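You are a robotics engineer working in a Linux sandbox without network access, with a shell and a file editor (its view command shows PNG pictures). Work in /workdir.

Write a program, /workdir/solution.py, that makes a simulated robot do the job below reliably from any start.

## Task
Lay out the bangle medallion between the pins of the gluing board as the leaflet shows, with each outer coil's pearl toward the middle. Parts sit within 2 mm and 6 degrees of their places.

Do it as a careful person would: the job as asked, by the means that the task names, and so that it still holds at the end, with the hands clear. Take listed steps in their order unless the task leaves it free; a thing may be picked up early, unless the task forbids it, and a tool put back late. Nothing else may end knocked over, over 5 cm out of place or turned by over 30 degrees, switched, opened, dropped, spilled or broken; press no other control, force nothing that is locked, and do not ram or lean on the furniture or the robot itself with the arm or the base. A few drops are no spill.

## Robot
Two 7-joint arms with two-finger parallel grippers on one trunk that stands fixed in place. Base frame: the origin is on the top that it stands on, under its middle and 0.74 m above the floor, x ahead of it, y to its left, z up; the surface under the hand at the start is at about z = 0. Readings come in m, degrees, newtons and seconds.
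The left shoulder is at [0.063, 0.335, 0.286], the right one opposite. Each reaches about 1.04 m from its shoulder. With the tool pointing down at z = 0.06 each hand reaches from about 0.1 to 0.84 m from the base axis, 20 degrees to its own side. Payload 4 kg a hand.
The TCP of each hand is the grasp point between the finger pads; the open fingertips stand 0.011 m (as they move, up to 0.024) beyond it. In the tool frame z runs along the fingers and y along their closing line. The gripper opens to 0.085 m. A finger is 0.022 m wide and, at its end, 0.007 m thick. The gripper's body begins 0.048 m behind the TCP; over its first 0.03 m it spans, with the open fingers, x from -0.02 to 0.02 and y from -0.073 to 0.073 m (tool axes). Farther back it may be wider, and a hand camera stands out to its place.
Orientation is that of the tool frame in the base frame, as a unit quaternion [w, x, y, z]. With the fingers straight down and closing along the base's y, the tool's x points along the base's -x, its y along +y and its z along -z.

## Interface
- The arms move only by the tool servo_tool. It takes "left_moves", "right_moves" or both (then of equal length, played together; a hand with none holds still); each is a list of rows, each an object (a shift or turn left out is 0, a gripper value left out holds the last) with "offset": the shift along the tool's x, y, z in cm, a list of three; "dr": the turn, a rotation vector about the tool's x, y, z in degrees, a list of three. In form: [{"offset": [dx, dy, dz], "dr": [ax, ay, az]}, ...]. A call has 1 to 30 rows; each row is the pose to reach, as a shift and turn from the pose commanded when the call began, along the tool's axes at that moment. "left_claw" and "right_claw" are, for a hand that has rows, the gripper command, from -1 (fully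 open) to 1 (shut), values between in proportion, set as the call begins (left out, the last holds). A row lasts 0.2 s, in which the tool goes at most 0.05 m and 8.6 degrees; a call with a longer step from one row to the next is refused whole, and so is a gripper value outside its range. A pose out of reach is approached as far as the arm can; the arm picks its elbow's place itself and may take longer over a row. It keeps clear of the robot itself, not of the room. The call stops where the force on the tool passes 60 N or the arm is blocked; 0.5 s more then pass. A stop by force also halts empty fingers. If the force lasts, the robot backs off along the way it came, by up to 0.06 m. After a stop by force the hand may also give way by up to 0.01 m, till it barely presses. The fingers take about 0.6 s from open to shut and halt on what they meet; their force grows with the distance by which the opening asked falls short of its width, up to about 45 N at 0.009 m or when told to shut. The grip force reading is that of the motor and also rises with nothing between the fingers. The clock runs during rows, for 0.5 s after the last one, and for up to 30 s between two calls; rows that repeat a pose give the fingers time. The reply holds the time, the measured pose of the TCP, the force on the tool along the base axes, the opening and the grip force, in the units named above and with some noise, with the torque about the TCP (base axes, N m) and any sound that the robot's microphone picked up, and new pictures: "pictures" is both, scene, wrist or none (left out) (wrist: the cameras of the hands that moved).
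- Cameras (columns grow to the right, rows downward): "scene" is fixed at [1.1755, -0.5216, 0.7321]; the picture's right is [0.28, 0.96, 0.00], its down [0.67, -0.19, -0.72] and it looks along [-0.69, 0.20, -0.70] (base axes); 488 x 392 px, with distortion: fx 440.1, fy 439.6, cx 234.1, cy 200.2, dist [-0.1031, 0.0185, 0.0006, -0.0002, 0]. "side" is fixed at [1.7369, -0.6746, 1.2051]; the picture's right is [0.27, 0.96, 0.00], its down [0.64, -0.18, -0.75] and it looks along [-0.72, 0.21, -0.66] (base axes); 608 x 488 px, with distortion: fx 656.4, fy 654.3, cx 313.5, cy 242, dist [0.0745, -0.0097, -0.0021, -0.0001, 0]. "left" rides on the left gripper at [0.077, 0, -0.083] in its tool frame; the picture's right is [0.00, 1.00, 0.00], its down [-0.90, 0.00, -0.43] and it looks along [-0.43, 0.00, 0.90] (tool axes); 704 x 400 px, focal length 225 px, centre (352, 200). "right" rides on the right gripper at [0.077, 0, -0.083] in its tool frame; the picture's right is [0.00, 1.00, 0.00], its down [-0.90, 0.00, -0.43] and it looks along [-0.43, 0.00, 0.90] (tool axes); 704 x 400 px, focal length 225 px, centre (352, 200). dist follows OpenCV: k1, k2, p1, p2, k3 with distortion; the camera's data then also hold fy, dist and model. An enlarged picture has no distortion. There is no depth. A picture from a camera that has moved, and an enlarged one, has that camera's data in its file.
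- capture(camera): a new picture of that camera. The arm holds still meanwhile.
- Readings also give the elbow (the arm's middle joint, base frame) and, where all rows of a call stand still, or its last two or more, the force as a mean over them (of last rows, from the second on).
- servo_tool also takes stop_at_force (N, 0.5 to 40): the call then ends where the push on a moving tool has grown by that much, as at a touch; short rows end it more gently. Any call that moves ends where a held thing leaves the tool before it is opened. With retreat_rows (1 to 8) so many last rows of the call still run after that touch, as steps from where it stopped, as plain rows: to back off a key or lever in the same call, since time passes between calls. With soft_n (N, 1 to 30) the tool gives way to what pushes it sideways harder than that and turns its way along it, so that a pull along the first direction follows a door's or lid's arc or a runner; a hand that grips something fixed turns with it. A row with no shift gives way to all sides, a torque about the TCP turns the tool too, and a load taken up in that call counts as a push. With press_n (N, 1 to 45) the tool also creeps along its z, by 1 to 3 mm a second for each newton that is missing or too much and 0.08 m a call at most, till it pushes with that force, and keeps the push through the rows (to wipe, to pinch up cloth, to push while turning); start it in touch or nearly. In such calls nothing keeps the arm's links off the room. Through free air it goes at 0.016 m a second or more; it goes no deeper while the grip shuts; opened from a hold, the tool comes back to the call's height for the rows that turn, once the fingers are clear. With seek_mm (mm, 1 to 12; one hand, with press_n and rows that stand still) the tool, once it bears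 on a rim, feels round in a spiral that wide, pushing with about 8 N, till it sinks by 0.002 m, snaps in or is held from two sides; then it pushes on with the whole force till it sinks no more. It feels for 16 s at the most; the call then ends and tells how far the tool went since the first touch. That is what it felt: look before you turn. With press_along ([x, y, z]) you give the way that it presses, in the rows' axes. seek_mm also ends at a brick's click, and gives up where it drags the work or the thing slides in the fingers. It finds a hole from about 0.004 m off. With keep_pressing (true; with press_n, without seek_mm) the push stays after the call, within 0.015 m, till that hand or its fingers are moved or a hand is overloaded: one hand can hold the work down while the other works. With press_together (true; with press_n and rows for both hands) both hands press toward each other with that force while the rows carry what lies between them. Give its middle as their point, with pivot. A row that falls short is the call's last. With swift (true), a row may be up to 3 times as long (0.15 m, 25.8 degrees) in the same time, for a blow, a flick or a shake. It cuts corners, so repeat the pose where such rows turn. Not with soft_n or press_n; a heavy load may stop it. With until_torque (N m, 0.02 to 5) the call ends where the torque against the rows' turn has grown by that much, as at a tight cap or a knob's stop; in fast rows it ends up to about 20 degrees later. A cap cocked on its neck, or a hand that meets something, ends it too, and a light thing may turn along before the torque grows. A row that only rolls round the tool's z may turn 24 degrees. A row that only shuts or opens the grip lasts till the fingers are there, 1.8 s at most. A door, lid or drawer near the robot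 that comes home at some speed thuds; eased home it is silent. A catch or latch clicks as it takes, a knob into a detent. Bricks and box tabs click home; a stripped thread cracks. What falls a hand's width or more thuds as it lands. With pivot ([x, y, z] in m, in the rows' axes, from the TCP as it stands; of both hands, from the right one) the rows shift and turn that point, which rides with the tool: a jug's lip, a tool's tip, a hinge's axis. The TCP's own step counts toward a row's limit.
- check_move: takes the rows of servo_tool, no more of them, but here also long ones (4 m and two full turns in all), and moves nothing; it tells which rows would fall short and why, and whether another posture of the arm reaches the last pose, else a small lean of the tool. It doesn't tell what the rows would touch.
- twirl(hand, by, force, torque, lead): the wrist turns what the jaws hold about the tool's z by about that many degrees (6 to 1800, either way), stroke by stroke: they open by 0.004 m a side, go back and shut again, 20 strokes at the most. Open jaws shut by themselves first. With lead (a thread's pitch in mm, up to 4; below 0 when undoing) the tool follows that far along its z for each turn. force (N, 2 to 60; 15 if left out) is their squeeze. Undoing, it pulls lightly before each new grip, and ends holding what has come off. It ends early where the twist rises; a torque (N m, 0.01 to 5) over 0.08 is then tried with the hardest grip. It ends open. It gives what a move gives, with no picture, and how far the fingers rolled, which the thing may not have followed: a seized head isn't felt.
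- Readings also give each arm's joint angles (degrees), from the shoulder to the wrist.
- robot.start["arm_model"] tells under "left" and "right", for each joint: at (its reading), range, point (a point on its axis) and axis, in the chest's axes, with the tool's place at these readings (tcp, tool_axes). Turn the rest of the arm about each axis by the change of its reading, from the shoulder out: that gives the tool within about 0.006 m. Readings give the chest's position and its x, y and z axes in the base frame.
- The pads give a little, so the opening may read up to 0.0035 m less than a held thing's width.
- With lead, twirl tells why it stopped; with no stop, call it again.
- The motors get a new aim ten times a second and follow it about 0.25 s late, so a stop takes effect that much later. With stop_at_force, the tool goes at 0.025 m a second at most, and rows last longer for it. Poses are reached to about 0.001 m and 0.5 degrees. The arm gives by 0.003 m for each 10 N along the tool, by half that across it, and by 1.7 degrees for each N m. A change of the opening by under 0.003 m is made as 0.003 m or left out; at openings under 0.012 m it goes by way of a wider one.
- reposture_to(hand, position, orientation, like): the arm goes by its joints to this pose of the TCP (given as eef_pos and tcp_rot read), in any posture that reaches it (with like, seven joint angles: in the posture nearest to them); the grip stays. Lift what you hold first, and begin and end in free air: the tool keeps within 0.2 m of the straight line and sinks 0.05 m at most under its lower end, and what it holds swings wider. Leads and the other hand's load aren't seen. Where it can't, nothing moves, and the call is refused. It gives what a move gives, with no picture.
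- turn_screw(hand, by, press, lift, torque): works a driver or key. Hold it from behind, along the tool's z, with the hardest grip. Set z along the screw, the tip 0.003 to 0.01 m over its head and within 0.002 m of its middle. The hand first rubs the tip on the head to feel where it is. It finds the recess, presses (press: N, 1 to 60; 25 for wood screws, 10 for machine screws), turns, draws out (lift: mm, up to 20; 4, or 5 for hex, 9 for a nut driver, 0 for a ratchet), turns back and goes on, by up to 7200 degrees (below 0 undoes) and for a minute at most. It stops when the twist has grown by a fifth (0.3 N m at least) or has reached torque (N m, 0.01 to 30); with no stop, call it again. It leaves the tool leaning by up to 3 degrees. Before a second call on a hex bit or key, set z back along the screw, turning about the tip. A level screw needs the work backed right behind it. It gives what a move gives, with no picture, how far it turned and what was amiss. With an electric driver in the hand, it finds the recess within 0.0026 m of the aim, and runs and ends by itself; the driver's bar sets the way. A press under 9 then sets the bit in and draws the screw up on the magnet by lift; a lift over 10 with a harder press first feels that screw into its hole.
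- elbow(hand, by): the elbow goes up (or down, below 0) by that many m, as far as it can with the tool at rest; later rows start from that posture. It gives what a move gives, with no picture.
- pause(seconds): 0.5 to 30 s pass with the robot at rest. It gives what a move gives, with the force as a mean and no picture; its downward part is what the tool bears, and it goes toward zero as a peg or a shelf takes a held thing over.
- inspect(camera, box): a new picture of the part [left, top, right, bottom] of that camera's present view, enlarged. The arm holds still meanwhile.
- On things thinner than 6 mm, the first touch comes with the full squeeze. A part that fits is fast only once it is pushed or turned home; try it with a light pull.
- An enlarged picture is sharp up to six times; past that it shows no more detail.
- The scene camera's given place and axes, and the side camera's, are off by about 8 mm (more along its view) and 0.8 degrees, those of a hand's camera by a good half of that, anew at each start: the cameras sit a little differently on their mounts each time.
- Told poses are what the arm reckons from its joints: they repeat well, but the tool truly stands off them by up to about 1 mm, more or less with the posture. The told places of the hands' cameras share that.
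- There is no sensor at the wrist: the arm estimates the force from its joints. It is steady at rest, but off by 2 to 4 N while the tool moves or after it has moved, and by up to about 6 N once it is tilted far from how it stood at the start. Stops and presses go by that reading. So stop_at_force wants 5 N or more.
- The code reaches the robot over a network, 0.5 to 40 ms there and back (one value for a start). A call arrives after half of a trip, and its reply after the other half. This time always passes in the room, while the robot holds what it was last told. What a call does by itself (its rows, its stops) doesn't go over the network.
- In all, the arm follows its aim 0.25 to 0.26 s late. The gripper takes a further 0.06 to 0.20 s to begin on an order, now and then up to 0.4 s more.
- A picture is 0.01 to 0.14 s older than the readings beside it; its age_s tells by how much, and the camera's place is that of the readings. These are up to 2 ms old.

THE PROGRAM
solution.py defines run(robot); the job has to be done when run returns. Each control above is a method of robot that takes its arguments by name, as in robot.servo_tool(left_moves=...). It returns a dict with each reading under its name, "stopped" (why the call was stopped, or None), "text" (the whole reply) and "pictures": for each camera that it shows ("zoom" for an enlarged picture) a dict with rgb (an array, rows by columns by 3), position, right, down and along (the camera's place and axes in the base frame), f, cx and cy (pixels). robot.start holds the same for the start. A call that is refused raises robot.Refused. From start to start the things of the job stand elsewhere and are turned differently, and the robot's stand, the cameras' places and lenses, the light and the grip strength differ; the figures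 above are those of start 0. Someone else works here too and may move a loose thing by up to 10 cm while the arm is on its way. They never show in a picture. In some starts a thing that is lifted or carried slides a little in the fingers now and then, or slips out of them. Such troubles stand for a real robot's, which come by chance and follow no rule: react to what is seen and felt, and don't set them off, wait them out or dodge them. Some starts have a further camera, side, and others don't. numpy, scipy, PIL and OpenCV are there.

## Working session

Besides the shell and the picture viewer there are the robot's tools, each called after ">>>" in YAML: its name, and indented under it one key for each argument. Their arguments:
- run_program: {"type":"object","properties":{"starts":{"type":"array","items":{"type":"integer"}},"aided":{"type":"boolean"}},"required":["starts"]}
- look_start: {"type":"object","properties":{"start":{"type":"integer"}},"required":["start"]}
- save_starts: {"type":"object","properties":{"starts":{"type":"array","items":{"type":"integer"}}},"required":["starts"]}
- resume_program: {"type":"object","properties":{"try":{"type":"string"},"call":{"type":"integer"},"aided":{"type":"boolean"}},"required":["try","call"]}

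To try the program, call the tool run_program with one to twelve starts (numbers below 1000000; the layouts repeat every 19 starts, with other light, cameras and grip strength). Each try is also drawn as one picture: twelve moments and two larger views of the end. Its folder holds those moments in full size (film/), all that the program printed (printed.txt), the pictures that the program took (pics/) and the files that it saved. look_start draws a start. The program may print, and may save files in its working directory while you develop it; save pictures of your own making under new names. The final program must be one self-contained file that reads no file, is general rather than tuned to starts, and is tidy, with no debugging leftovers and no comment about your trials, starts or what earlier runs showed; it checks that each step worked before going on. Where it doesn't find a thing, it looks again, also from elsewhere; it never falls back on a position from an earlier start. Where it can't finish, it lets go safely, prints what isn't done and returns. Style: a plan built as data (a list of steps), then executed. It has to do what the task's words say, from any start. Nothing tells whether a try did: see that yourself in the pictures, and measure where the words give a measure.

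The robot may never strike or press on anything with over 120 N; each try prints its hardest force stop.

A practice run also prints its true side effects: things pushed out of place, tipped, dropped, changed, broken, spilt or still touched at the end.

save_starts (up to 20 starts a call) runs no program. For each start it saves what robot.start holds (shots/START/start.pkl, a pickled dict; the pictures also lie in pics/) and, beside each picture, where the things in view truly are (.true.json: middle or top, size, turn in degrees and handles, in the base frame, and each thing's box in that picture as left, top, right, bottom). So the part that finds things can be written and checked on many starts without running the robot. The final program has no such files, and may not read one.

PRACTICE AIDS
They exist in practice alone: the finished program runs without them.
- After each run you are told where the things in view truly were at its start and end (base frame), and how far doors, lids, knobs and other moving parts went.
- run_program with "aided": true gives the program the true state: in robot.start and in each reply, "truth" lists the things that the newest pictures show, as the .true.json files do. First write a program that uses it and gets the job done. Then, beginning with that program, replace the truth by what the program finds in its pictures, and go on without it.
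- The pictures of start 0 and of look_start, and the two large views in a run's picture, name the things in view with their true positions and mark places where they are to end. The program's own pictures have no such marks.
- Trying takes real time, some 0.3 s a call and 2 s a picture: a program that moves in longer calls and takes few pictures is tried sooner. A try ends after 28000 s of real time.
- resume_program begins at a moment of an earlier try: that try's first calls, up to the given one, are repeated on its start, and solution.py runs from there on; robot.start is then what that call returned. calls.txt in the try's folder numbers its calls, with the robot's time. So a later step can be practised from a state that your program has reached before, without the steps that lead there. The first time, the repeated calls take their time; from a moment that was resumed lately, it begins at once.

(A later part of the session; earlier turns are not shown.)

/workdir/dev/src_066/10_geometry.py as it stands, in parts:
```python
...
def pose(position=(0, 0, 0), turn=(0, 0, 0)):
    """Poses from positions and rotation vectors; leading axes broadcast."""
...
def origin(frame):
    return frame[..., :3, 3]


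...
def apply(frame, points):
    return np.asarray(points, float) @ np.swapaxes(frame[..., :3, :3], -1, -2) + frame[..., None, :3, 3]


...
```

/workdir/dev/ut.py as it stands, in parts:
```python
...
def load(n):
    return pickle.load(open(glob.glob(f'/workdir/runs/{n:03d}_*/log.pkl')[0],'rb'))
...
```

```bash
cd /workdir; sed -n 258,425p src/80_job.py
```

```text
        close, near, wide = (self.relief(margin - daring, part) for margin in MARGINS)
        least, best, width = np.inf, None, part.kind.width
        for room, surcharge in APPROACHES:
            cost, skin = plain_cost + surcharge, hand_skin(width, width + room)
            for batch in np.array_split(np.argsort(cost), len(cost) // 100 + 1):
                if not len(batch) or cost[batch[0]] >= least:
                    break
                lack = np.maximum(0.5 - close.gap(tools[batch], skin), 0)
                cost[batch] += np.where(lack > part.kind.graze, np.inf, 10 * lack)
                for relief, penalty in ((near, 5), (wide, 3)):
                    cost[batch] += np.where(relief.gap(tools[batch], skin) < 0.5, penalty, 0)
                for index in batch[cost[batch] < least]:
                    held = inverse(tools[index]) @ part.frame
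                    total = cost[index] + self.releases(step, held, (close, near))[1].min()
                    if total < least:
                        least, best = total, (tools[index], width + room)
        if best is None:
            self.awkward.append(part.frame)
            raise Setback("the fingers can't get at it")
        return best

    def choose_release(self, step):
        tools, cost = self.releases(step, self.held.frame, [self.relief(margin) for margin in MARGINS[:2]])
        cost = cost + np.abs(self.arm.twist_of(tools) - self.arm.twist_of(self.arm.tool)) / 60
        if np.isinf(cost.min()):
            raise Setback("it can't be set down as it is held")
        return tools[cost.argmin()]

    # ------------------------------------------------------------ one step

    def make_out(self, view, kind, near, doubt):
        """A loose part of this kind near a frame, at whatever height and lean it lies; or None."""
        guesses = [level([*origin(near)[:2], height]) for height in kind.levels]
        guesses = [near] + [guess for guess in guesses if self.may_lie(guess)]
        if kind is COIL:
            guesses = [guess @ face for guess in (*guesses, *guesses[-1] @ TUMBLES) for face in (np.eye(4), MIRROR)]
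        fits, new = [], []
        for found in filter(None, (locate(view, kind, guess, doubt) for guess in guesses)):
            fits.append(found)
            new.append(self.is_new(kind, found.frame))
            if new[-1] and found.share > 0.93:
                break
        best = [found for found, is_new in zip(fits, new) if is_new and all(
            other.count <= found.count or apart(other.frame, found.frame) > 12 for other in fits)]
        return Part(kind, best_fit(best).frame, traced=True) if best else None

    def leads(self, step):
        """Places to seek the step's part: where it fell or was last seen, then those that a new survey shows."""
        def preference(part):
            return self.refusals(part), not part.traced, apart(part.frame, self.board @ step.seat)

        def known():
            for part in sorted((part for part in self.loose if part.kind is step.kind), key=preference):
                self.loose.remove(part)
                yield part.frame

        fallen, self.fallen = self.fallen, []
        yield from fallen or islice(known(), 1)
        self.survey()
        yield from known()
        yield from (frame for frame, _ in islice(self.sightings(step.kind), 8))

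    def seek(self, step):
        """A loose part for the step, seen from close by; or None."""
        for lead in self.leads(step):
            view = self.look_down_at(lead, step.kind.radius + 22, step.kind.slant)
            part = view and self.make_out(view, step.kind, lead, 14)
            if not part and step.kind is BANGLE and apart(lead, self.board @ step.seat) < 9:
                # In one view, the bangles below may outshine one that is caught on them.
                stacked = Part(BANGLE, lead, traced=True)
                part = self.measure(step, stacked) and stacked
            if part:
                if part.kind is PEARL and origin(part.frame)[2] < BOARD_HEIGHT - 2:
                    part.frame = self.sound(part.frame, view)
                self.note(part, view)
                return part
        return None

    def sound(self, pearl, view):
        """A pearl's frame on its stand or on the table, whichever a second, slanting view bears out."""
        other, sight = self.look_down_at(pearl, 25, 30), origin(pearl - view.camera) + PEARL.waist * Z
        for height in (STAND_HEIGHT, 0) if other else ():
            guess = pose(sight * (height - origin(pearl)[2]) / sight[2]) @ pearl
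            found = locate(other, PEARL, guess)
            if found and apart(found.frame, guess) < 3:
                return guess
        return pearl

    def find(self, step):
        part = self.seek(step)
        if not part:
            raise Setback(f"no loose {step.kind.name} is in sight")
        return part

    def behold(self, kind, frame):
        """The part at about that frame, seen from where the hand is; or None."""
        view = self.arm.look(origin(frame @ pose(kind.waist * Z)), kind.radius + 8)
        leans = LEANS if kind is COIL else ()
        return locate(view, kind, frame) or best_fit(locate(view, kind, frame @ lean) for lean in leans)

    def pick(self, step, part):
        arm, kind = self.arm, part.kind
        for _ in range(3):
            (grip, opening), planned = self.choose_grip(step, part), part.frame
            try:
                self.travel(self.hover(grip), opening=opening)
            except Setback:
                self.grips.append(grip)
                raise
            found = self.behold(kind, planned)
            if not found:
                part.traced = False
                self.grips.append(grip)
                raise Setback("it is no longer where it was")
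            part.frame = grounded(kind, steadied(found.frame, planned))
            if length(origin(part.frame - planned)) < 2.5 and length(turn_of(inverse(planned) @ part.frame)) < 5:
                break
        self.take(part, pose(origin(part.frame - planned)) @ grip)

    def take(self, part, grip):
        """Lower the open fingers to a grip, shut them on the part and lift it."""
        arm, opening = self.arm, self.arm.opening
        self.grips.append(grip)
        if not arm.lower(grip):
            raise Setback("the fingers met something")
        arm.grasp(part.kind.width, part.kind.force)
        if not arm.holds:
            arm.set_opening(opening)
            raise Setback("the fingers closed on nothing")
        self.held = Part(part.kind, inverse(arm.tool) @ part.frame)
        self.loose.remove(part)
        arm.move(self.hover(arm.aim), pace=10)

    def check_hold(self):
        """See how the part sits in the fingers now. For a ball in their shade or a face turned away, feel has to do."""
        frame = self.arm.tool @ self.held.frame
        found = self.arm.holds and self.behold(self.held.kind, frame)
        averted = unit(LENS - origin(self.held.frame)) @ self.held.frame[:3, 2] < 0.65
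        if found:
            self.held.frame = inverse(self.arm.tool) @ steadied(found.frame, frame)
        elif not (self.arm.holds and (self.held.kind.ball or averted)):
            raise Setback("it isn't to be seen in the fingers")

    def check_board(self, step):
        """Measure the board's place about a seat anew, in this posture of the arm."""
        view = self.arm.look(apply(self.board, [0.7 * origin(step.seat)])[0], 85)
        curves = board_curves(view, self.board, self.taken())
        found = fit([view], curves, self.board, (1.5, 0.7, 0.15, 0.7), (2.5, 1.5, 1, 0.7))
        if found.share < 0.2:
            raise Setback("the board isn't where it was")
        self.board = level(origin(found.frame), yaw_of(found.frame))

    def place(self, step):
        self.travel(self.hover(self.choose_release(step)))
        self.check_board(step)
        return self.set_down(step)

    def set_down(self, step):
        """Lower the held part onto the seat below, correcting for how it sits in the fingers, and let go of it."""
        arm = self.arm
        for _ in range(5):
            self.check_hold()
            goal = self.choose_release(step)
            height, turn = origin(arm.tool - goal)[2], length(turn_of(inverse(goal) @ arm.tool))
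            if height < 1.5 and apart(arm.tool, goal) < 1.5 and turn < 2 and arm.settle(goal):
                break
            if height < 7:
                arm.move(raised(arm.aim, 10 - height), pace=10)
```

```bash
cd /workdir; cat src/50_arm.py
```

```text
# ---------------------------------------------------------------- the arm

WIDEST = 85.0
PAD_HALF = 11.0
LENS = np.array([77.0, 0, -83])      # the camera's place in the tool frame
WRIST = np.array([0, 0, -309.5])
WRIST_RANGE = (251.0, 722.0)         # from the shoulder
UPPER_ARM, FOREARM = 420.8, 314.5
MOST_BEND = 113.0                    # of the wrist
TWIST_RANGE = (30.0, 322.0)          # heading less the arm's bearing; the last joint's stops lie outside it
ELBOW_ROOM = 90.0                    # how far the elbow may stand beside the arm's upright plane
PICTURE = np.array([704, 400])
LOOK_HEIGHT = 330.0                  # above all that stands on the table
SQUEEZES = (3.0, 6.5)                # how far the opening asked falls short of a width: at first, and for a weak grip


def tool_pose(position, heading, tilt=0.0):
    """Fingers down and the camera looking toward the heading; a tilt above 0 swings the fingers that way."""
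    return level(position, heading) @ about(Y, 180 - np.asarray(tilt, float))


def heading_of(tool):
    return bearing(tool[..., :2, 1]) - 90


def fingertip(opening):
    """How far the fingertips stand beyond the TCP; they swing on links 57 mm long."""
    return np.sqrt(57.15 ** 2 - (opening / 2 - 5.3) ** 2) - 32.4


class Arm:
    def __init__(self, robot, side):
        self.robot, self.side, self.reply = robot, side, robot.start
        self.creep = []         # the camera's told places since that reply; they show how the arm has crept
        shoulder = np.array(robot.start["arm_model"][side]["point"][1])
        self.shoulder = 1000 * (shoulder + robot.start["chest position"])
        self.mount, self.cast = np.eye(4), 0.0
        self.aim = self.tool    # the commanded pose, drawn a little toward the measured one after each move
        self.trail = []         # the last poses that the tool has passed
        self.home = None        # the joint angles of an easy posture high over the board
        self.squeeze = SQUEEZES[0]

    def reading(self, name):
        return np.array(self.reply[f"{self.side}_{name}"], float)

    @property
    def tool(self):
        turn = Rotation.from_quat(np.roll(self.reading("tcp_rot"), -1)).as_rotvec(degrees=True)
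        return pose(1000 * self.reading("eef_pos") + (self.creep[-1] - self.creep[0] if self.creep else 0), turn)

    @property
    def opening(self):
        return 1000 * float(self.reading("opening"))

    @property
    def holds(self):
        return self.reading("gripper_force") > 2

    def wrist_of(self, tool):
        return origin(tool @ pose(WRIST)) - self.shoulder

    def twist_of(self, tool):
        return (heading_of(tool) - bearing(self.wrist_of(tool))) % 360

    def bend_of(self, tool):
        """How far the fingers point inward from the line of the forearm, with the elbow up."""
        wrist, fingers = self.wrist_of(tool), tool[..., :3, 2]
        cosine = (length(wrist) ** 2 + FOREARM ** 2 - UPPER_ARM ** 2) / (2 * length(wrist) * FOREARM)
        forearm = np.arctan2(length(wrist[..., :2]), -wrist[..., 2]) - np.arccos(np.clip(cosine, -1, 1))
        return np.degrees(forearm - np.arctan2((fingers * toward(bearing(wrist))).sum(-1), -fingers[..., 2]))

    def tool_at(self, joints):
        """The tool's pose at these joint angles."""
        model = {name: np.array(value) for name, value in self.robot.start["arm_model"][self.side].items()}
        frame = pose(1000 * np.array(self.robot.start["chest position"]))
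        for turn, point, axis in zip(joints - model["at"], 1000 * model["point"], model["axis"]):
            frame = frame @ pose(point, turn * axis) @ pose(-point)
        return frame @ pose(1000 * model["tcp"], turn_of(model["tool_axes"].T))

    def spans(self, tool):
        wrist = self.wrist_of(tool)
        return (length(wrist) > WRIST_RANGE[0]) & (length(wrist) < WRIST_RANGE[1]) & (length(wrist[..., :2]) > 200)

    def strain(self, tool):
        """How awkward the poses are for the arm; infinite for those out of its reach."""
        twist, bend, stretch = self.twist_of(tool), self.bend_of(tool), length(self.wrist_of(tool))
        cost = (((twist - 180) / 110) ** 6 + (lean_of(tool) / 12) ** 2 + np.maximum(-bend, 0)
                + np.maximum(WRIST_RANGE[0] + 37 - stretch, 0) / 6 + np.maximum(stretch - WRIST_RANGE[1] + 30, 0) / 6)
        reached = self.spans(tool) & (twist > TWIST_RANGE[0]) & (twist < TWIST_RANGE[1]) & (bend < MOST_BEND)
        return np.where(reached, cost, np.inf)

    def path(self, start, goal, pace):
        """Poses in a line from start to goal, turning the way round that the last joint allows."""
        swing = self.twist_of(goal) - self.twist_of(start) + wrapped(
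            bearing(self.wrist_of(goal)) - bearing(self.wrist_of(start)))
        leans = [inverse(level(origin(end), heading_of(end))) @ end for end in (start, goal)]
        shift, bend = origin(goal - start), turn_of(inverse(leans[0]) @ leans[1])
        count = int(max(length(shift) / pace, (abs(swing) + length(bend)) / 8)) + 1
        share = np.arange(1, count + 1) / count
        return (level(origin(start) + np.outer(share, shift), heading_of(start) + share * swing)
                @ leans[0] @ pose(turn=np.outer(share, bend)))

    def rows(self, poses):
        steps = inverse(self.aim) @ poses
        return {f"{self.side}_moves": [{"offset": (offset / 10).tolist(), "dr": turn.tolist()}
                                       for offset, turn in zip(origin(steps), turn_of(steps))]}

    def follow(self, poses, opening=None, **options):
        """Run through the poses; False if something stopped the arm."""
        if opening is not None:
            options[f"{self.side}_claw"] = float(np.clip(1 - 2 * opening / WIDEST, -1, 1))
        for part in np.array_split(poses, len(poses) // 24 + 1):
            self.reply, self.creep = self.robot.servo_tool(**self.rows(part), **options), []
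            passed = part[:length(origin(part - self.tool)).argmin() + 1]
            self.trail = [*self.trail, *passed][-5:]
            error = inverse(part[-1]) @ self.tool
            if self.reply["stopped"] or length(origin(error)) > 6:
                self.aim = self.tool
                return False
            self.aim = part[-1] @ pose(0.35 * origin(error), 0.35 * turn_of(error))
        return True

    def move(self, goal, pace=40.0, **options):
        if not self.follow(self.path(self.aim, goal, pace), **options):
            raise Setback(f"the arm stopped short ({self.reply['stopped'] or 'out of reach'})")

    def sweep(self, goal, pace=40.0, **options):
        """Move through free air in stages. A turn of the hand swings the elbow out toward the walls: raise it again."""
        poses = self.path(self.aim, goal, pace)
        for stage in np.array_split(poses, len(poses) // 13 + 1):
            self.move(stage[-1], pace, **options)
            elbow = 1000 * self.reading("elbow") - self.shoulder
            if abs(elbow @ toward(bearing(self.wrist_of(self.tool)) + 90)) > ELBOW_ROOM:
                self.reply = self.robot.elbow(hand=self.side, by=0.15)

    def lift(self, height):
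        if origin(self.tool)[2] < height - 2:
            self.move(raised(self.tool, height - origin(self.tool)[2]), pace=15)

    def park(self):
        self.lift(LOOK_HEIGHT)
        out = (origin(self.tool) - self.shoulder) * [1, 1, 0]
        self.move(pose(290 * unit(out) - out) @ self.tool)

    def straighten(self):
        """If the wrist has bent over to its other side, where it can't turn as planned, go up and back to home."""
        if self.reading("joint angles")[5] > 0:
            return
        for _ in range(10):
            if origin(self.tool)[2] < LOOK_HEIGHT - 20:
                self.follow(self.path(self.aim, raised(self.aim, LOOK_HEIGHT - origin(self.aim)[2]), 15))
        self.lift(LOOK_HEIGHT - 20)
        # On the way the fingers pass through the line of the forearm, so the arm is folded to keep them off the walls.
        folded = np.array([self.home[0], 5, self.home[2], 115, 0, 15, self.home[6]])
        for goal in (folded, self.home):
            start = self.reading("joint angles")
            way = np.linspace(start, goal, int(np.abs(goal - start).sum() / 4) + 2)[1:]
            self.aim = self.tool
            self.follow(np.array([self.tool_at(joints) for joints in way]))

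    def lower(self, goal):
        """Go gently to a pose below; False if the hand met something on the way."""
        if origin(self.tool - goal)[2] > 20:
            self.move(raised(goal, 16), pace=15)
        if self.follow(self.path(self.aim, goal, 4), stop_at_force=7):
            self.settle(goal)
        return length(origin(self.tool - goal)) < 2

    def settle(self, goal):
        """Work off the small error that a move leaves, as long as nothing pushes back; whether the tool is near."""
        for _ in range(6):
            error = origin(self.tool - goal)
            if (length(error[:2]) < 0.45 and abs(error[2]) < 0.7) or length(self.reading("wrist_force")) > 7:
                break
            self.move(goal)
        return apart(self.tool, goal) < 0.8

    def set_opening(self, opening):
        self.follow(np.array([self.aim] * 4), opening)

    def grasp(self, width, force):
        """Shut the fingers on a thing of that width, and further if they press with less than that force."""
        self.set_opening(width - self.squeeze)
        if self.reading("gripper_force") < force:
            self.set_opening(width - SQUEEZES[1])
            if self.holds:
                self.squeeze = SQUEEZES[1]

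    def look(self, centre=None, radius=0.0):
        """A picture from the hand, enlarged to show a ball about the centre if one is given."""
        if centre is None:
            picture = self.robot.capture(camera=self.side)["pictures"][self.side]
        else:
            seen = origin(inverse(self.tool @ pose(LENS, -25.5 * Y) @ about(Z, 90) @ self.mount) @ pose(centre))
            scale = 224.6 / max(seen[2], 20)
            half = PICTURE / 2 / np.clip(PICTURE[1] / 2 / (scale * radius), 1, 6)
            middle = np.clip(PICTURE / 2 + scale * seen[:2], half, PICTURE - half)
            box = [int(round(edge)) for edge in (*(middle - half), *(middle + half))]
            picture = self.robot.inspect(camera=self.side, box=box)["pictures"]["zoom"]
        self.creep.append(1000 * np.array(picture["position"]))
        return View({**picture, "position": origin(self.tool @ pose(LENS)) / 1000}, self.mount, self.cast)

    def viewpoint(self, target, distance, heading, tilt=0.0, ahead=0.0):
        """The tool pose whose camera has the target at that distance, that many degrees ahead of the fingers' way."""
        sight = origin(about(Y, -np.asarray(ahead, float)) @ pose(np.multiply.outer(distance, Z)))
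        return tool_pose(target, heading, tilt) @ pose(-LENS - sight)
```

```bash
cd /workdir; cat runs/070_start7/printed.txt | head -60; grep -n -i "block" runs/070_start7/trace.txt runs/070_start7/calls.txt | cut -c1-300 | head
```

```text
centre piece: the arm stopped short (stopped in row 7 (right hand): the held thing left the tool; the commanded pose is now the measured one).
coil 1: the arm stopped short (stopped in row 11 (right hand): the arm was blocked (upper arm on something outside); the commanded pose is now the measured one).
coil 2: it doesn't lie on its seat yet.
coil 5: the fingers closed on nothing.
real 544 s, 153 pictures
runs/070_start7/trace.txt:85:    STOPPED stopped in row 11 (right hand): the arm was blocked (upper arm on something outside); the commanded pose is now the measured one p[ 474.2 -493.7   84.6] h-133 tw267 lean28 wr409 goal p[ 468.8 -496.4   74.7] h-130 tw272 lean30 wr422 q [-78.  53. -59. 112.  32.
runs/070_start7/trace.txt:86:!! pick the arm stopped short (stopped in row 11 (right hand): the arm was blocked (upper arm on something outside); the commanded pose is now the measured one)
```

```bash
cd /workdir; sed -n 72,100p runs/070_start7/trace.txt | cut -c1-420; cat dev/hook.py | head -80
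```

```text
    locate coil at [ 568.  -548.1    0.7] yaw -119.0 lean 0.0 moved [-0.  -0.5  0.1] 0.0 share 1.00/124 TRUTH d[0.  0.9] z1 dyaw -0.0
    lower True err [-0.4  0.1 -0. ] F [-0.3  0.4  0.1]
    picked op 28.3/20 [ 3.5 -0.3 29. ]
== dropped at [40. 13.  0.]
  recovered
  view 29 look_down_at c86 t104 p[ 496.4 -381.9   99.8] h90 tw96 lean0 wr458 q [  1  33  11 105  -8  43 -76] F [-2.1 -1.  -0.5] op 85.1/0
    refit [ 496.68 -450.72   17.98] -135.23 share 0.74/324
== coil 1
  view 30 look_down_at c88 t105 p[ 475.4 -422.8  100.2] h90 tw102 lean0 wr444 q [ -5  31  11 108  -8  42 -70] F [-1.7 -0.3 -1. ] op 85.1/0
    locate coil at [ 475.9 -490.7   31. ] yaw 48.0 lean 37.1 moved [0.5 0.4 2. ] 50.3 share 0.71/88 TRUTH d[2.9 2.3] z15 dyaw 166.0 tilt 33
    locate coil at [ 475.3 -490.1   26.9] yaw -120.2 lean 33.1 moved [-0.2  1.  -2.1] -114.3 share 0.96/119 TRUTH d[2.3 2.9] z11 dyaw -2.2 tilt 33
    made out [ 475.25 -490.07   26.9    39.39    7.98 -119.14    1.  ] cpu 8.0
  grip p[ 468.8 -496.4   53.3] h-130 tw272 lean30 wr420 op 42.5 held [-5.4  0.9 27.3] cpu 1.1
    STOPPED stopped in row 11 (right hand): the arm was blocked (upper arm on something outside); the commanded pose is now the measured one p[ 474.2 -493.7   84.6] h-133 tw267 lean28 wr409 goal p[ 468.8 -496.4   74.7] h-130 tw272 lean30 wr422 q [-78.  53. -59. 112.  32.  30.  56.] F [-1.7  0.5 -2.3]
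!! pick the arm stopped short (stopped in row 11 (right hand): the arm was blocked (upper arm on something outside); the commanded pose is now the measured one)
  recovered
    elbow [ 217. -566.  597.] -> [ 242. -484.  633.] dt 1.7 tool moved [-0.7  0.9  0.2] None q [-39.  35. -21. 104.  17.  44.  68.]
  view 31 look_down_at c95 t126 p[ 462.4 -509.7  100.3] h-120 tw263 lean0 wr458 q [-39  35 -21 104  17  44  68] F [-1.9  0.7 -1.8] op 85.1/0
    refit [ 496.08 -450.74   18.59] -135.25 share 0.82/355
  view 32 look_down_at c97 t127 p[ 430.9 -541.7  108.7] h-130 tw259 lean0 wr446 q [-43  32 -19 106  15  44  66] F [-1.4  0.8 -0.6] op 85.1/0
    locate coil at [ 475.2 -490.8   26.9] yaw -120.4 lean 33.1 moved [-0.  -0.7  0. ] -0.3 share 0.93/115 TRUTH d[2.2 2.2] z11 dyaw -2.4 tilt 33
    locate coil at [ 475.2 -490.8   26.8] yaw -120.5 lean 32.8 moved [-0.1 -0.8 -2.2] -114.7 share 0.93/115 TRUTH d[2.2 2.2] z11 dyaw -2.5 tilt 33
    made out [ 475.24 -490.81   26.92   39.4     8.07 -119.38    1.  ] cpu 11.8
  grip p[ 469.5 -496.4   55. ] h50 tw89 lean25 wr422 op 42.5 held [ 4.7 -0.9 28.8] cpu 1.6
  view 33 pick c101 t147 p[ 468.8 -496.6   75. ] h50 tw89 lean25 wr425 q [-31  37  12 111 -49  44 -50] F [-2.1  0.5 -1.3] op 42.3/0
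    locate coil at [ 475.1 -491.2   27. ] yaw -116.2 lean 33.1 moved [-0.1 -0.4  0.1] 4.3 share 0.99/123 TRUTH d[2.1 1.8] z11 dyaw 1.8 tilt 33
    lower True err [ 0.   0.2 -0. ] F [-1.   0.1 -1. ]
    picked op 29.7/21 [ 4.6 -1.1 28.7]
  view 34 check_board c107 t158 p[ 453.5 -489.    75.7] h-145 tw239 lean10 wr387 q [-38  32 -18 118  15  23  45] F [-2.8 -0.7 -0.7] op 28.7/18


# ---- development hooks (not part of the final program)
import pickle as _pickle, time as _time, sys as _sys, traceback as _tb
_LOG=[]; _TXT=[]; _J=[None]; _STEP=['']; _TRUTH=[None]; _QUIET=[0]; _SETTLE=[]
_NAMES={'centre piece':'pink centre piece','coil':'pearl coil','bangle':'thin bangle','pearl':'loose pearl','hanging ring':'hanging ring','pompom':'tight pompom'}
class _Proxy:
    def __init__(s,r): s._r=r; s.n=0
    def __getattr__(s,k):
        f=getattr(s._r,k)
        if k=='elbow':
            def g(**kw):
                a=_J[0].arm; t0,e0,T0=a.reply['time'],a.reading('elbow'),a.tool; s.n+=1; r=f(**kw); sd=kw['hand']
                _say('    elbow',(1000*e0).round(),'->',(1000*np.array(r[sd+'_elbow'])).round(),'dt %.1f'%(r['time']-t0),'tool moved',(1000*np.array(r[sd+'_eef_pos'])-origin(T0)).round(1),r['stopped'],'q',np.round(r[sd+'_joint angles'])); return r
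            return g
        if k in ('servo_tool','inspect','capture'):
            def g(**kw):
                s.n+=1; r=f(**kw)
                if k!='servo_tool': _TRUTH[0]=r.get('truth')
                return r
            return g
        return f
def _say(*a): _TXT.append(' '.join(str(x) for x in a))
def _six(T): return np.r_[origin(T),turn_of(T if np.linalg.det(T)>0 else T@np.diag([1.,-1,1,1])),np.sign(np.linalg.det(T))].round(2)
def _hd(a,T): return 'p%s h%.0f tw%.0f lean%.0f wr%.0f'%(origin(T).round(1),wrapped(heading_of(T)),a.twist_of(T),lean_of(T),length(a.wrist_of(T)))
def _things():
    t=_TRUTH[0]
    return (t.get('things',[]) if isinstance(t,dict) else t) or []
def _vs(kind,fr):
    c=[t for t in _things() if t['name']==_NAMES[kind.name] or (kind is PEARL and 'pearl' in t['name'] and 'coil' not in t['name'] and 'stand' not in t['name'])]
    if not c: return ''
    t=min(c,key=lambda t:length(1000*np.array(t['centre'])-origin(fr)))
    return 'TRUTH d%s z%.0f'%((origin(fr)[:2]-1000*np.array(t['centre'][:2])).round(1),origin(fr)[2]-1000*t['foot_top_z'][0])+(' dyaw %.1f'%wrapped(yaw_of(fr)-180-t['yaw']) if kind is COIL else '')+(' tilt %s'%t['tilt'] if t['tilt'] else '')
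_look=Arm.look
def _logged(self,centre=None,radius=0.0):
    v=_look(self,centre,radius); f=_sys._getframe(1); j=_J[0]
    if f.f_code.co_name=='behold': f=f.f_back
    v.index=len(_LOG)
    _LOG.append(dict(tag=f.f_code.co_name,step=_STEP[0],told=v.told,focal=v.focal,middle=v.middle,mount=v.mount,cast=self.cast,png=cv2.imencode('.jpg',v.rgb,[1,90])[1],tool=self.tool,opening=self.opening,centre=centre,side=self.side,time=self.reply['time'],q=self.reading('joint angles'),board=j and j.board,fits=[],held=j and j.held and j.held.frame,truth=_things()))
    _say('  view',v.index,f.f_code.co_name,'c%d t%.0f'%(self.robot.n,self.reply['time']),_hd(self,self.tool),'q',self.reading('joint angles').round().astype(int),'F',self.reading('wrist_force'),'op %.1f/%.0f'%(self.opening,self.reading('gripper_force')))
    return v
Arm.look=_logged
_locate=locate
def locate(view,kind,guess,*a,**k):
    r=_locate(view,kind,guess,*a,**k)
    _LOG[view.index]['fits'].append(dict(kind=kind.name,guess=guess,frame=r and r.frame,share=r and r.share))
    if r or not _QUIET[0]: _say('    locate',kind.name,*(('at',origin(r.frame).round(1),'yaw %.1f lean %.1f'%(yaw_of(r.frame),lean_of(r.frame)),'moved',origin(r.frame-guess).round(1),'%.1f'%wrapped(yaw_of(r.frame)-yaw_of(guess)),'share %.2f/%d'%(r.share,r.count),_vs(kind,r.frame)) if r else ('NONE',)))
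    return r
_fit=fit
def fit(*a):
    r=_fit(*a)
    if _sys._getframe(1).f_code.co_name=='check_board': _say('    board',origin(r.frame).round(2),'%.2f'%yaw_of(r.frame),'share %.2f/%d'%(r.share,r.count))
    return r
_refit=refit_board
def refit_board(*a):
    r=_refit(*a); _say('    refit',origin(r.frame).round(2),'%.2f'%yaw_of(r.frame),'share %.2f/%d'%(r.share,r.count)); return r
def _wrap(cls,name,after,quiet=0):
    f=getattr(cls,name)
    def g(self,*a,**k):
        t=_time.process_time(); _QUIET[0]+=quiet
        try: r=f(self,*a,**k)
        except Setback as e: _say('!!',name,e); raise
        finally: _QUIET[0]-=quiet
        after(self,r,a,_time.process_time()-t); return r
    g.__name__=name; setattr(cls,name,g)
_wrap(Job,'choose_grip',lambda j,r,a,t:_say('  grip',_hd(j.arm,r[0]),'op',r[1],'held',origin(inverse(r[0])@a[1].frame).round(1),'cpu %.1f'%t))
_wrap(Job,'make_out',lambda j,r,a,t:_say('    made out',r and _six(r.frame),'cpu %.1f'%t),1)
_wrap(Job,'check_hold',lambda j,r,a,t:_say('    held',origin(j.held.frame).round(1)))
_wrap(Job,'calibrate',lambda j,r,a,t:_say('mount',_six(j.arm.mount),'board',origin(j.board).round(2),'%.2f'%yaw_of(j.board),'cast',j.arm.cast))
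_wrap(Job,'survey',lambda j,r,a,t:_say('survey cpu %.1f'%t,' '.join('%s(%d,%d,%d)'%(p.kind.name[:2],*origin(p.frame).round()) for p in j.loose),'leaflet',j.leaflet and (_six(j.leaflet[0]).round().tolist(),round(j.leaflet[1])),'rests',len(j.rests)))
_wrap(Job,'recover',lambda j,r,a,t:_say('  recovered'))
_wrap(Job,'pick',lambda j,r,a,t:_say('    picked op %.1f/%.0f'%(j.arm.opening,j.arm.reading('gripper_force')),origin(j.held.frame).round(1)))
_wrap(Job,'place',lambda j,r,a,t:None)
_wrap(Job,'find',lambda j,r,a,t:None)
_wrap(Arm,'lower',lambda m,r,a,t:_say('    lower',r,'err',origin(m.tool-a[0]).round(1),'F',m.reading('wrist_force')))
_follow=Arm.follow
def _fl(self,poses,opening=None,**o):
    before=self.tool; r=_follow(self,poses,opening,**o)
    _SETTLE.append((before,poses[-1],self.tool,len(poses),_sys._getframe(2).f_code.co_name,self.reading('joint angles')))
    if not r: _say('    STOPPED',self.reply['stopped'],_hd(self,self.tool),'goal',_hd(self,poses[-1]),'q',self.reading('joint angles').round(),'F',self.reading('wrist_force'))
```

```bash
cd /workdir; sed -n 80,140p dev/hook.py | cut -c1-300; cat dev/t122.py | head -30; ls runs/070_start7
```

```text
    if not r: _say('    STOPPED',self.reply['stopped'],_hd(self,self.tool),'goal',_hd(self,poses[-1]),'q',self.reading('joint angles').round(),'F',self.reading('wrist_force'))
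    return r
Arm.follow=_fl
_seated=seated
def seated(step,board,frame,*al):
    r=_seated(step,board,frame,*al); m=inverse(board@step.seat)@frame; _say('  seated',step.name,r,origin(m).round(1),'lean %.1f'%lean_of(m),'yaw %.1f'%yaw_of(m) if step.keyed else ''); return r
_work=Job.work
def _l(self,step,strict):
    _STEP[0]=step.name; _say('==',step.name); return _work(self,step,strict)
Job.work=_l
_review=Job.review
def _r(self):
    _STEP[0]='review'; _say('== review'); return _review(self)
Job.review=_r
_init=Job.__init__
def _i(self,*a): _J[0]=self; _init(self,*a)
Job.__init__=_i
_run=run
def run(robot):
    np.set_printoptions(precision=2,suppress=True,linewidth=250)
    t=_time.time(); del _LOG[:],_TXT[:],_SETTLE[:]
    try: _run(_Proxy(robot))
    except Exception: _say(_tb.format_exc()); print(_tb.format_exc()[-600:])
    finally:
        _pickle.dump(_LOG,open('views.pkl','wb')); _pickle.dump(_SETTLE,open('moves.pkl','wb')); open('trace.txt','w').write('\n'.join(_TXT)+'\n'); print('real %.0f s, %d pictures'%(_time.time()-t,len(_LOG)))
from env import *
for run in sys.argv[1:]:
    M=pickle.load(open(f'/workdir/runs/{run}/moves.pkl','rb')); print(run); last=-9
    for i,(b,g,t,n,fn,q) in enumerate(M):
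        if lean_of(g)>20 or lean_of(b)>20 or (i-last<3 and last>0 and False):
            tilt=-np.degrees(np.arcsin(g[2,0]))
            if abs(tilt-(-np.degrees(np.arcsin(b[2,0]))))>10: print(i,fn,n,'h%.0f tilt %.0f'%(wrapped(heading_of(g)),tilt),'err',origin(t-g).round(1),'q',q.round().astype(int))
            last=i
calls.txt
film
film.png
moves.pkl
pics
printed.txt
solution.py
trace.txt
views.pkl
```

```bash
cd /workdir/dev; cat env.py | head -30; cat > t130.py <<'E'
from env import *
import glob
def model(start):
    s=pickle.load(open(f'/workdir/shots/{start}/start.pkl','rb')); return s
S0=pickle.load(open('/workdir/shots/1/start.pkl','rb'))
def elbow(side,q):
    m={k:np.array(v) for k,v in S0['arm_model'][side].items()}
    f=pose(1000*np.array(S0['chest position']))
    for i,(turn,point,axis) in enumerate(zip(q-m['at'],1000*m['point'],m['axis'])):
        if i==3: return apply(f,[point])[0]
        f=f@pose(point,turn*axis)@pose(-point)
for d in sorted(glob.glob('/workdir/runs/0[5-7]*/moves.pkl')):
    try: M=pickle.load(open(d,'rb'))
    except Exception as e: continue
    if not M or len(M[0])<6: continue
    side='left' if origin(M[-1][2])[1]>0 else 'right'
    E=np.array([elbow(side,m[5]) for m in M[3:]]); 
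    if not len(E): continue
    y=np.abs(E[:,1]); o=np.argsort(-y)[:3]
    print(d.split('/')[-2],side,' | '.join('%s %s n%d'%(E[i].round().astype(int),M[i+3][4],M[i+3][3]) for i in o))
E
python t130.py | tail -40
```

```text
import sys,time,pickle,json,glob
for _f in sorted(glob.glob('/workdir/src/*.py')): exec(compile(open(_f).read(),_f,'exec'))
from ut import load,sheet
np.set_printoptions(precision=2,suppress=True,linewidth=170)
def six(T): return np.r_[origin(T),turn_of(T)]
def overlay(view,curves,frame,col=(0,255,255),im=None):
    im=view.rgb.copy() if im is None else im
    for c in curves:
        P=apply(frame,c.points); P=P+c.swell*unit(np.cross(c.tangents@frame[:3,:3].T,origin(view.camera)-P))
        for u in view.pixels(P): cv2.circle(im,tuple(int(x) for x in np.rint(u*8)),8,col,-1,cv2.LINE_AA,3)
    return im
def views(run,only=None):
    d='/workdir/runs/'+run
    out=[]
    fs=sorted((f for f in glob.glob(d+'/pics/*.png') if not f.split('/')[-1].startswith('000')),key=lambda f:int(f.split('/')[-1].split('_')[0]))
    E=pickle.load(open(d+'/views.pkl','rb'))
    if len(fs)!=len(E): print('pics',len(fs),'views',len(E))
    for n,e in enumerate(E):
        if only and not only(n,e): out.append(None); continue
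        t=e['told']; v=View(dict(rgb=cv2.imread(fs[n])[...,::-1] if len(fs)==len(E) else cv2.imdecode(e['png'],1),position=origin(t)/1000,right=t[:3,0],down=t[:3,1],along=t[:3,2],f=e['focal'][0],cx=e['middle'][0],cy=e['middle'][1]),e['mount'],e['cast'])
        v.e=e; v.tag=e['tag']; out.append(v)
    return out
def truth(s):
    T={}
    for f in sorted(glob.glob(f'/workdir/shots/{s%19}/pics/*.true.json')):
        for t in json.load(open(f))['things']: T[(t['name'],tuple(t['centre']))]=t
    return [(t['name'],1000*np.array(t['centre']),t['yaw']) for t in T.values()]
053_start73 right [ 284 -626  485] sweep n6 | [ 290 -615  494] sweep n12 | [ 327 -608  455] sweep n7
053_start81 left [-16 727 402] sweep n12 | [  2 712 452] run n4 | [-12 710 451] g n2
053_start82 right [ 200 -681  471] sweep n10 | [ 130 -675  516] sweep n8 | [ 271 -619  507] sweep n9
053_start84 left [ 19 703 476] sweep n6 | [ -7 696 482] sweep n9 | [-34 693 476] sweep n11
053_start91 right [ 308 -637  431] sweep n8 | [ 259 -637  494] sweep n9 | [ 180 -613  573] sweep n8
053_start94 left [ 65 715 456] sweep n12 | [-33 701 462] sweep n10 | [-93 681 461] sweep n9
056_start110 right [ 310 -542  550] sweep n8 | [ 253 -520  608] sweep n10 | [ 281 -519  590] sweep n3
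057_start110 right [ 276 -500  604] sweep n11 | [ 277 -481  613] sweep n11 | [ 276 -479  615] sweep n11
058_start110 right [ 282 -465  617] sweep n4 | [ 282 -465  617] sweep n9 | [ 308 -449  605] g n4
059_start110 right [ 268 -481  619] sweep n1 | [ 276 -480  614] sweep n11 | [ 297 -477  601] settle n1
060_start110 right [ 305 -462  601] <lambda> n4 | [ 305 -462  601] g n2 | [ 284 -462  617] sweep n2
061_start110 right [ 274 -485  613] sweep n11 | [ 228 -441  655] sweep n3 | [ 231 -435  656] sweep n3
062_start110 right [ 298 -482  598] lift_bangle n4 | [ 298 -481  598] g n2 | [ 297 -481  599] g n5
063_start110 right [ 295 -488  597] g n2 | [ 294 -488  598] settle n1 | [ 294 -488  598] lift_bangle n4
064_start100 left [322 545 535] sweep n11 | [304 543 554] g n4 | [304 543 554] grasp n4
064_start101 right [ 255 -565  575] g n4 | [ 255 -565  575] grasp n4 | [ 248 -559  585] lower n2
064_start103 left [340 560 500] sweep n8 | [378 529 477] g n4 | [377 529 478] settle n1
064_start113 left [381 538 461] settle n1 | [381 538 461] settle n1 | [382 537 461] settle n1
064_start96 right [ 358 -538  498] grasp n4 | [ 358 -538  498] g n4 | [ 354 -536  505] lower n2
064_start97 right [ 325 -592  482] settle n1 | [ 324 -591  484] grasp n4 | [ 324 -591  485] g n4
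064_start98 right [ 397 -526  445] settle n1 | [ 397 -526  445] settle n1 | [ 397 -526  445] settle n1
064_start99 right [ 282 -551  567] g n4 | [ 283 -550  567] grasp n4 | [ 277 -546  575] lower n2
065_start100 left [285 510 593] grasp n4 | [285 510 593] g n5 | [277 504 602] lower n3
067_start0 right [ 374 -593  384] g n5 | [ 375 -593  381] g n4 | [ 375 -592  381] settle n1
067_start5 left [320 546 537] sweep n10 | [405 542 402] settle n1 | [405 542 402] settle n1
068_start2 right [ 325 -558  520] sweep n8 | [ 288 -548  565] sweep n8 | [ 371 -543  474] settle n1
068_start6 right [ 289 -638  460] g n4 | [ 289 -638  460] turn_over n4 | [ 285 -635  468] tip n12
068_start8 left [391 545 432] settle n1 | [391 544 433] settle n1 | [392 544 431] turn_over n4
069_start1 right [ 223 -612  553] sweep n9 | [ 269 -568  563] sweep n10 | [ 350 -567  477] sweep n10
069_start18 left [257 607 535] sweep n12 | [298 592 514] sweep n9 | [304 567 534] settle n1
069_start3 right [ 217 -569  595] sweep n10 | [ 219 -559  601] sweep n10 | [ 277 -554  568] sweep n11
069_start4 right [ 250 -594  553] sweep n8 | [ 243 -593  559] settle n1 | [ 244 -592  560] g n3
070_start11 right [ 181 -622  564] sweep n11 | [ 222 -613  551] sweep n9 | [ 279 -580  544] grasp n4
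070_start18 left [122 679 512] sweep n9 | [223 617 548] sweep n10 | [270 565 565] sweep n7
070_start24 left [361 543 488] g n4 | [361 543 488] grasp n4 | [357 542 496] lower n2
070_start3 right [ 215 -620  548] sweep n9 | [ 236 -566  587] sweep n12 | [ 255 -554  584] sweep n7
070_start7 right [ 124 -655  545] sweep n11 | [ 121 -654  547] g n2 | [ 116 -651  553] recover n2
070_start9 right [ 194 -633  546] sweep n6 | [ 208 -592  580] sweep n11 | [ 263 -561  573] g n5
```

```bash
cd /workdir; ls shots/7/pics runs/070_start7/film; cat dev/ut.py | head -30
```

```text
runs/070_start7/film:
00_0s.png
01_26s.png
02_62s.png
03_84s.png
04_117s.png
05_159s.png
06_203s.png
07_259s.png
08_321s.png
09_397s.png
10_502s.png
11_624s.png

shots/7/pics:
000_left.json
000_left.png
000_left.true.json
000_right.json
000_right.png
000_right.true.json
000_scene.json
000_scene.png
000_scene.true.json
000_side.json
000_side.png
000_side.true.json
import pickle,cv2,numpy as np,glob,json
def load(n):
    return pickle.load(open(glob.glob(f'/workdir/runs/{n:03d}_*/log.pkl')[0],'rb'))
def sheet(ims,fn,cols=2,labels=None,size=None,bgr=False):
    ims=[np.ascontiguousarray(i if bgr or i.ndim==2 else i[...,::-1]) for i in ims]
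    ims=[cv2.cvtColor(i,cv2.COLOR_GRAY2BGR) if i.ndim==2 else i for i in ims]
    size=size or ims[0].shape[1::-1]
    ims=[cv2.resize(i,size,interpolation=cv2.INTER_AREA) if i.shape[1::-1]!=tuple(size) else i.copy() for i in ims]
    if labels:
        for i,l in zip(ims,labels): cv2.putText(i,str(l),(4,16),0,0.5,(255,0,0),1,cv2.LINE_AA)
    while len(ims)%cols: ims.append(np.zeros_like(ims[0]))
    cv2.imwrite('/workdir/dev/'+fn,np.vstack([np.hstack(ims[k:k+cols]) for k in range(0,len(ims),cols)]))
def camKR(c):
    return np.array([[c['f'],0,c['cx']],[0,c.get('fy',c['f']),c['cy']],[0,0,1.]]),np.array([c['right'],c['down'],c['along']],float),np.array(c['position'],float)
def ortho(c,centre,yaw,half,res,z):
    K,R,p=camKR(c); a=np.radians(yaw); u=np.array([np.cos(a),np.sin(a),0]); v=np.array([np.sin(a),-np.cos(a),0])
    o=np.array([centre[0],centre[1],z])-u*half[0]-v*half[1]
    H=K@R@np.c_[u*res,v*res,o-p]
    return cv2.warpPerspective(c['rgb'],H,(int(2*half[0]/res),int(2*half[1]/res)),flags=cv2.INTER_LINEAR|cv2.WARP_INVERSE_MAP)
from scipy.spatial.transform import Rotation as Rot
H1=np.r_[np.array([-2.96,-0.93,6.70])*1e-3,np.radians([-0.139,0.117,0.813])]
def corr(p,h=H1):
    K,R,c=camKR(p);R2=Rot.from_rotvec(h[3:]).as_matrix().T@R
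    return {**p,'position':c+R.T@h[:3],'right':R2[0],'down':R2[1],'along':R2[2]}
np.set_printoptions(precision=2,suppress=True,linewidth=160)
```

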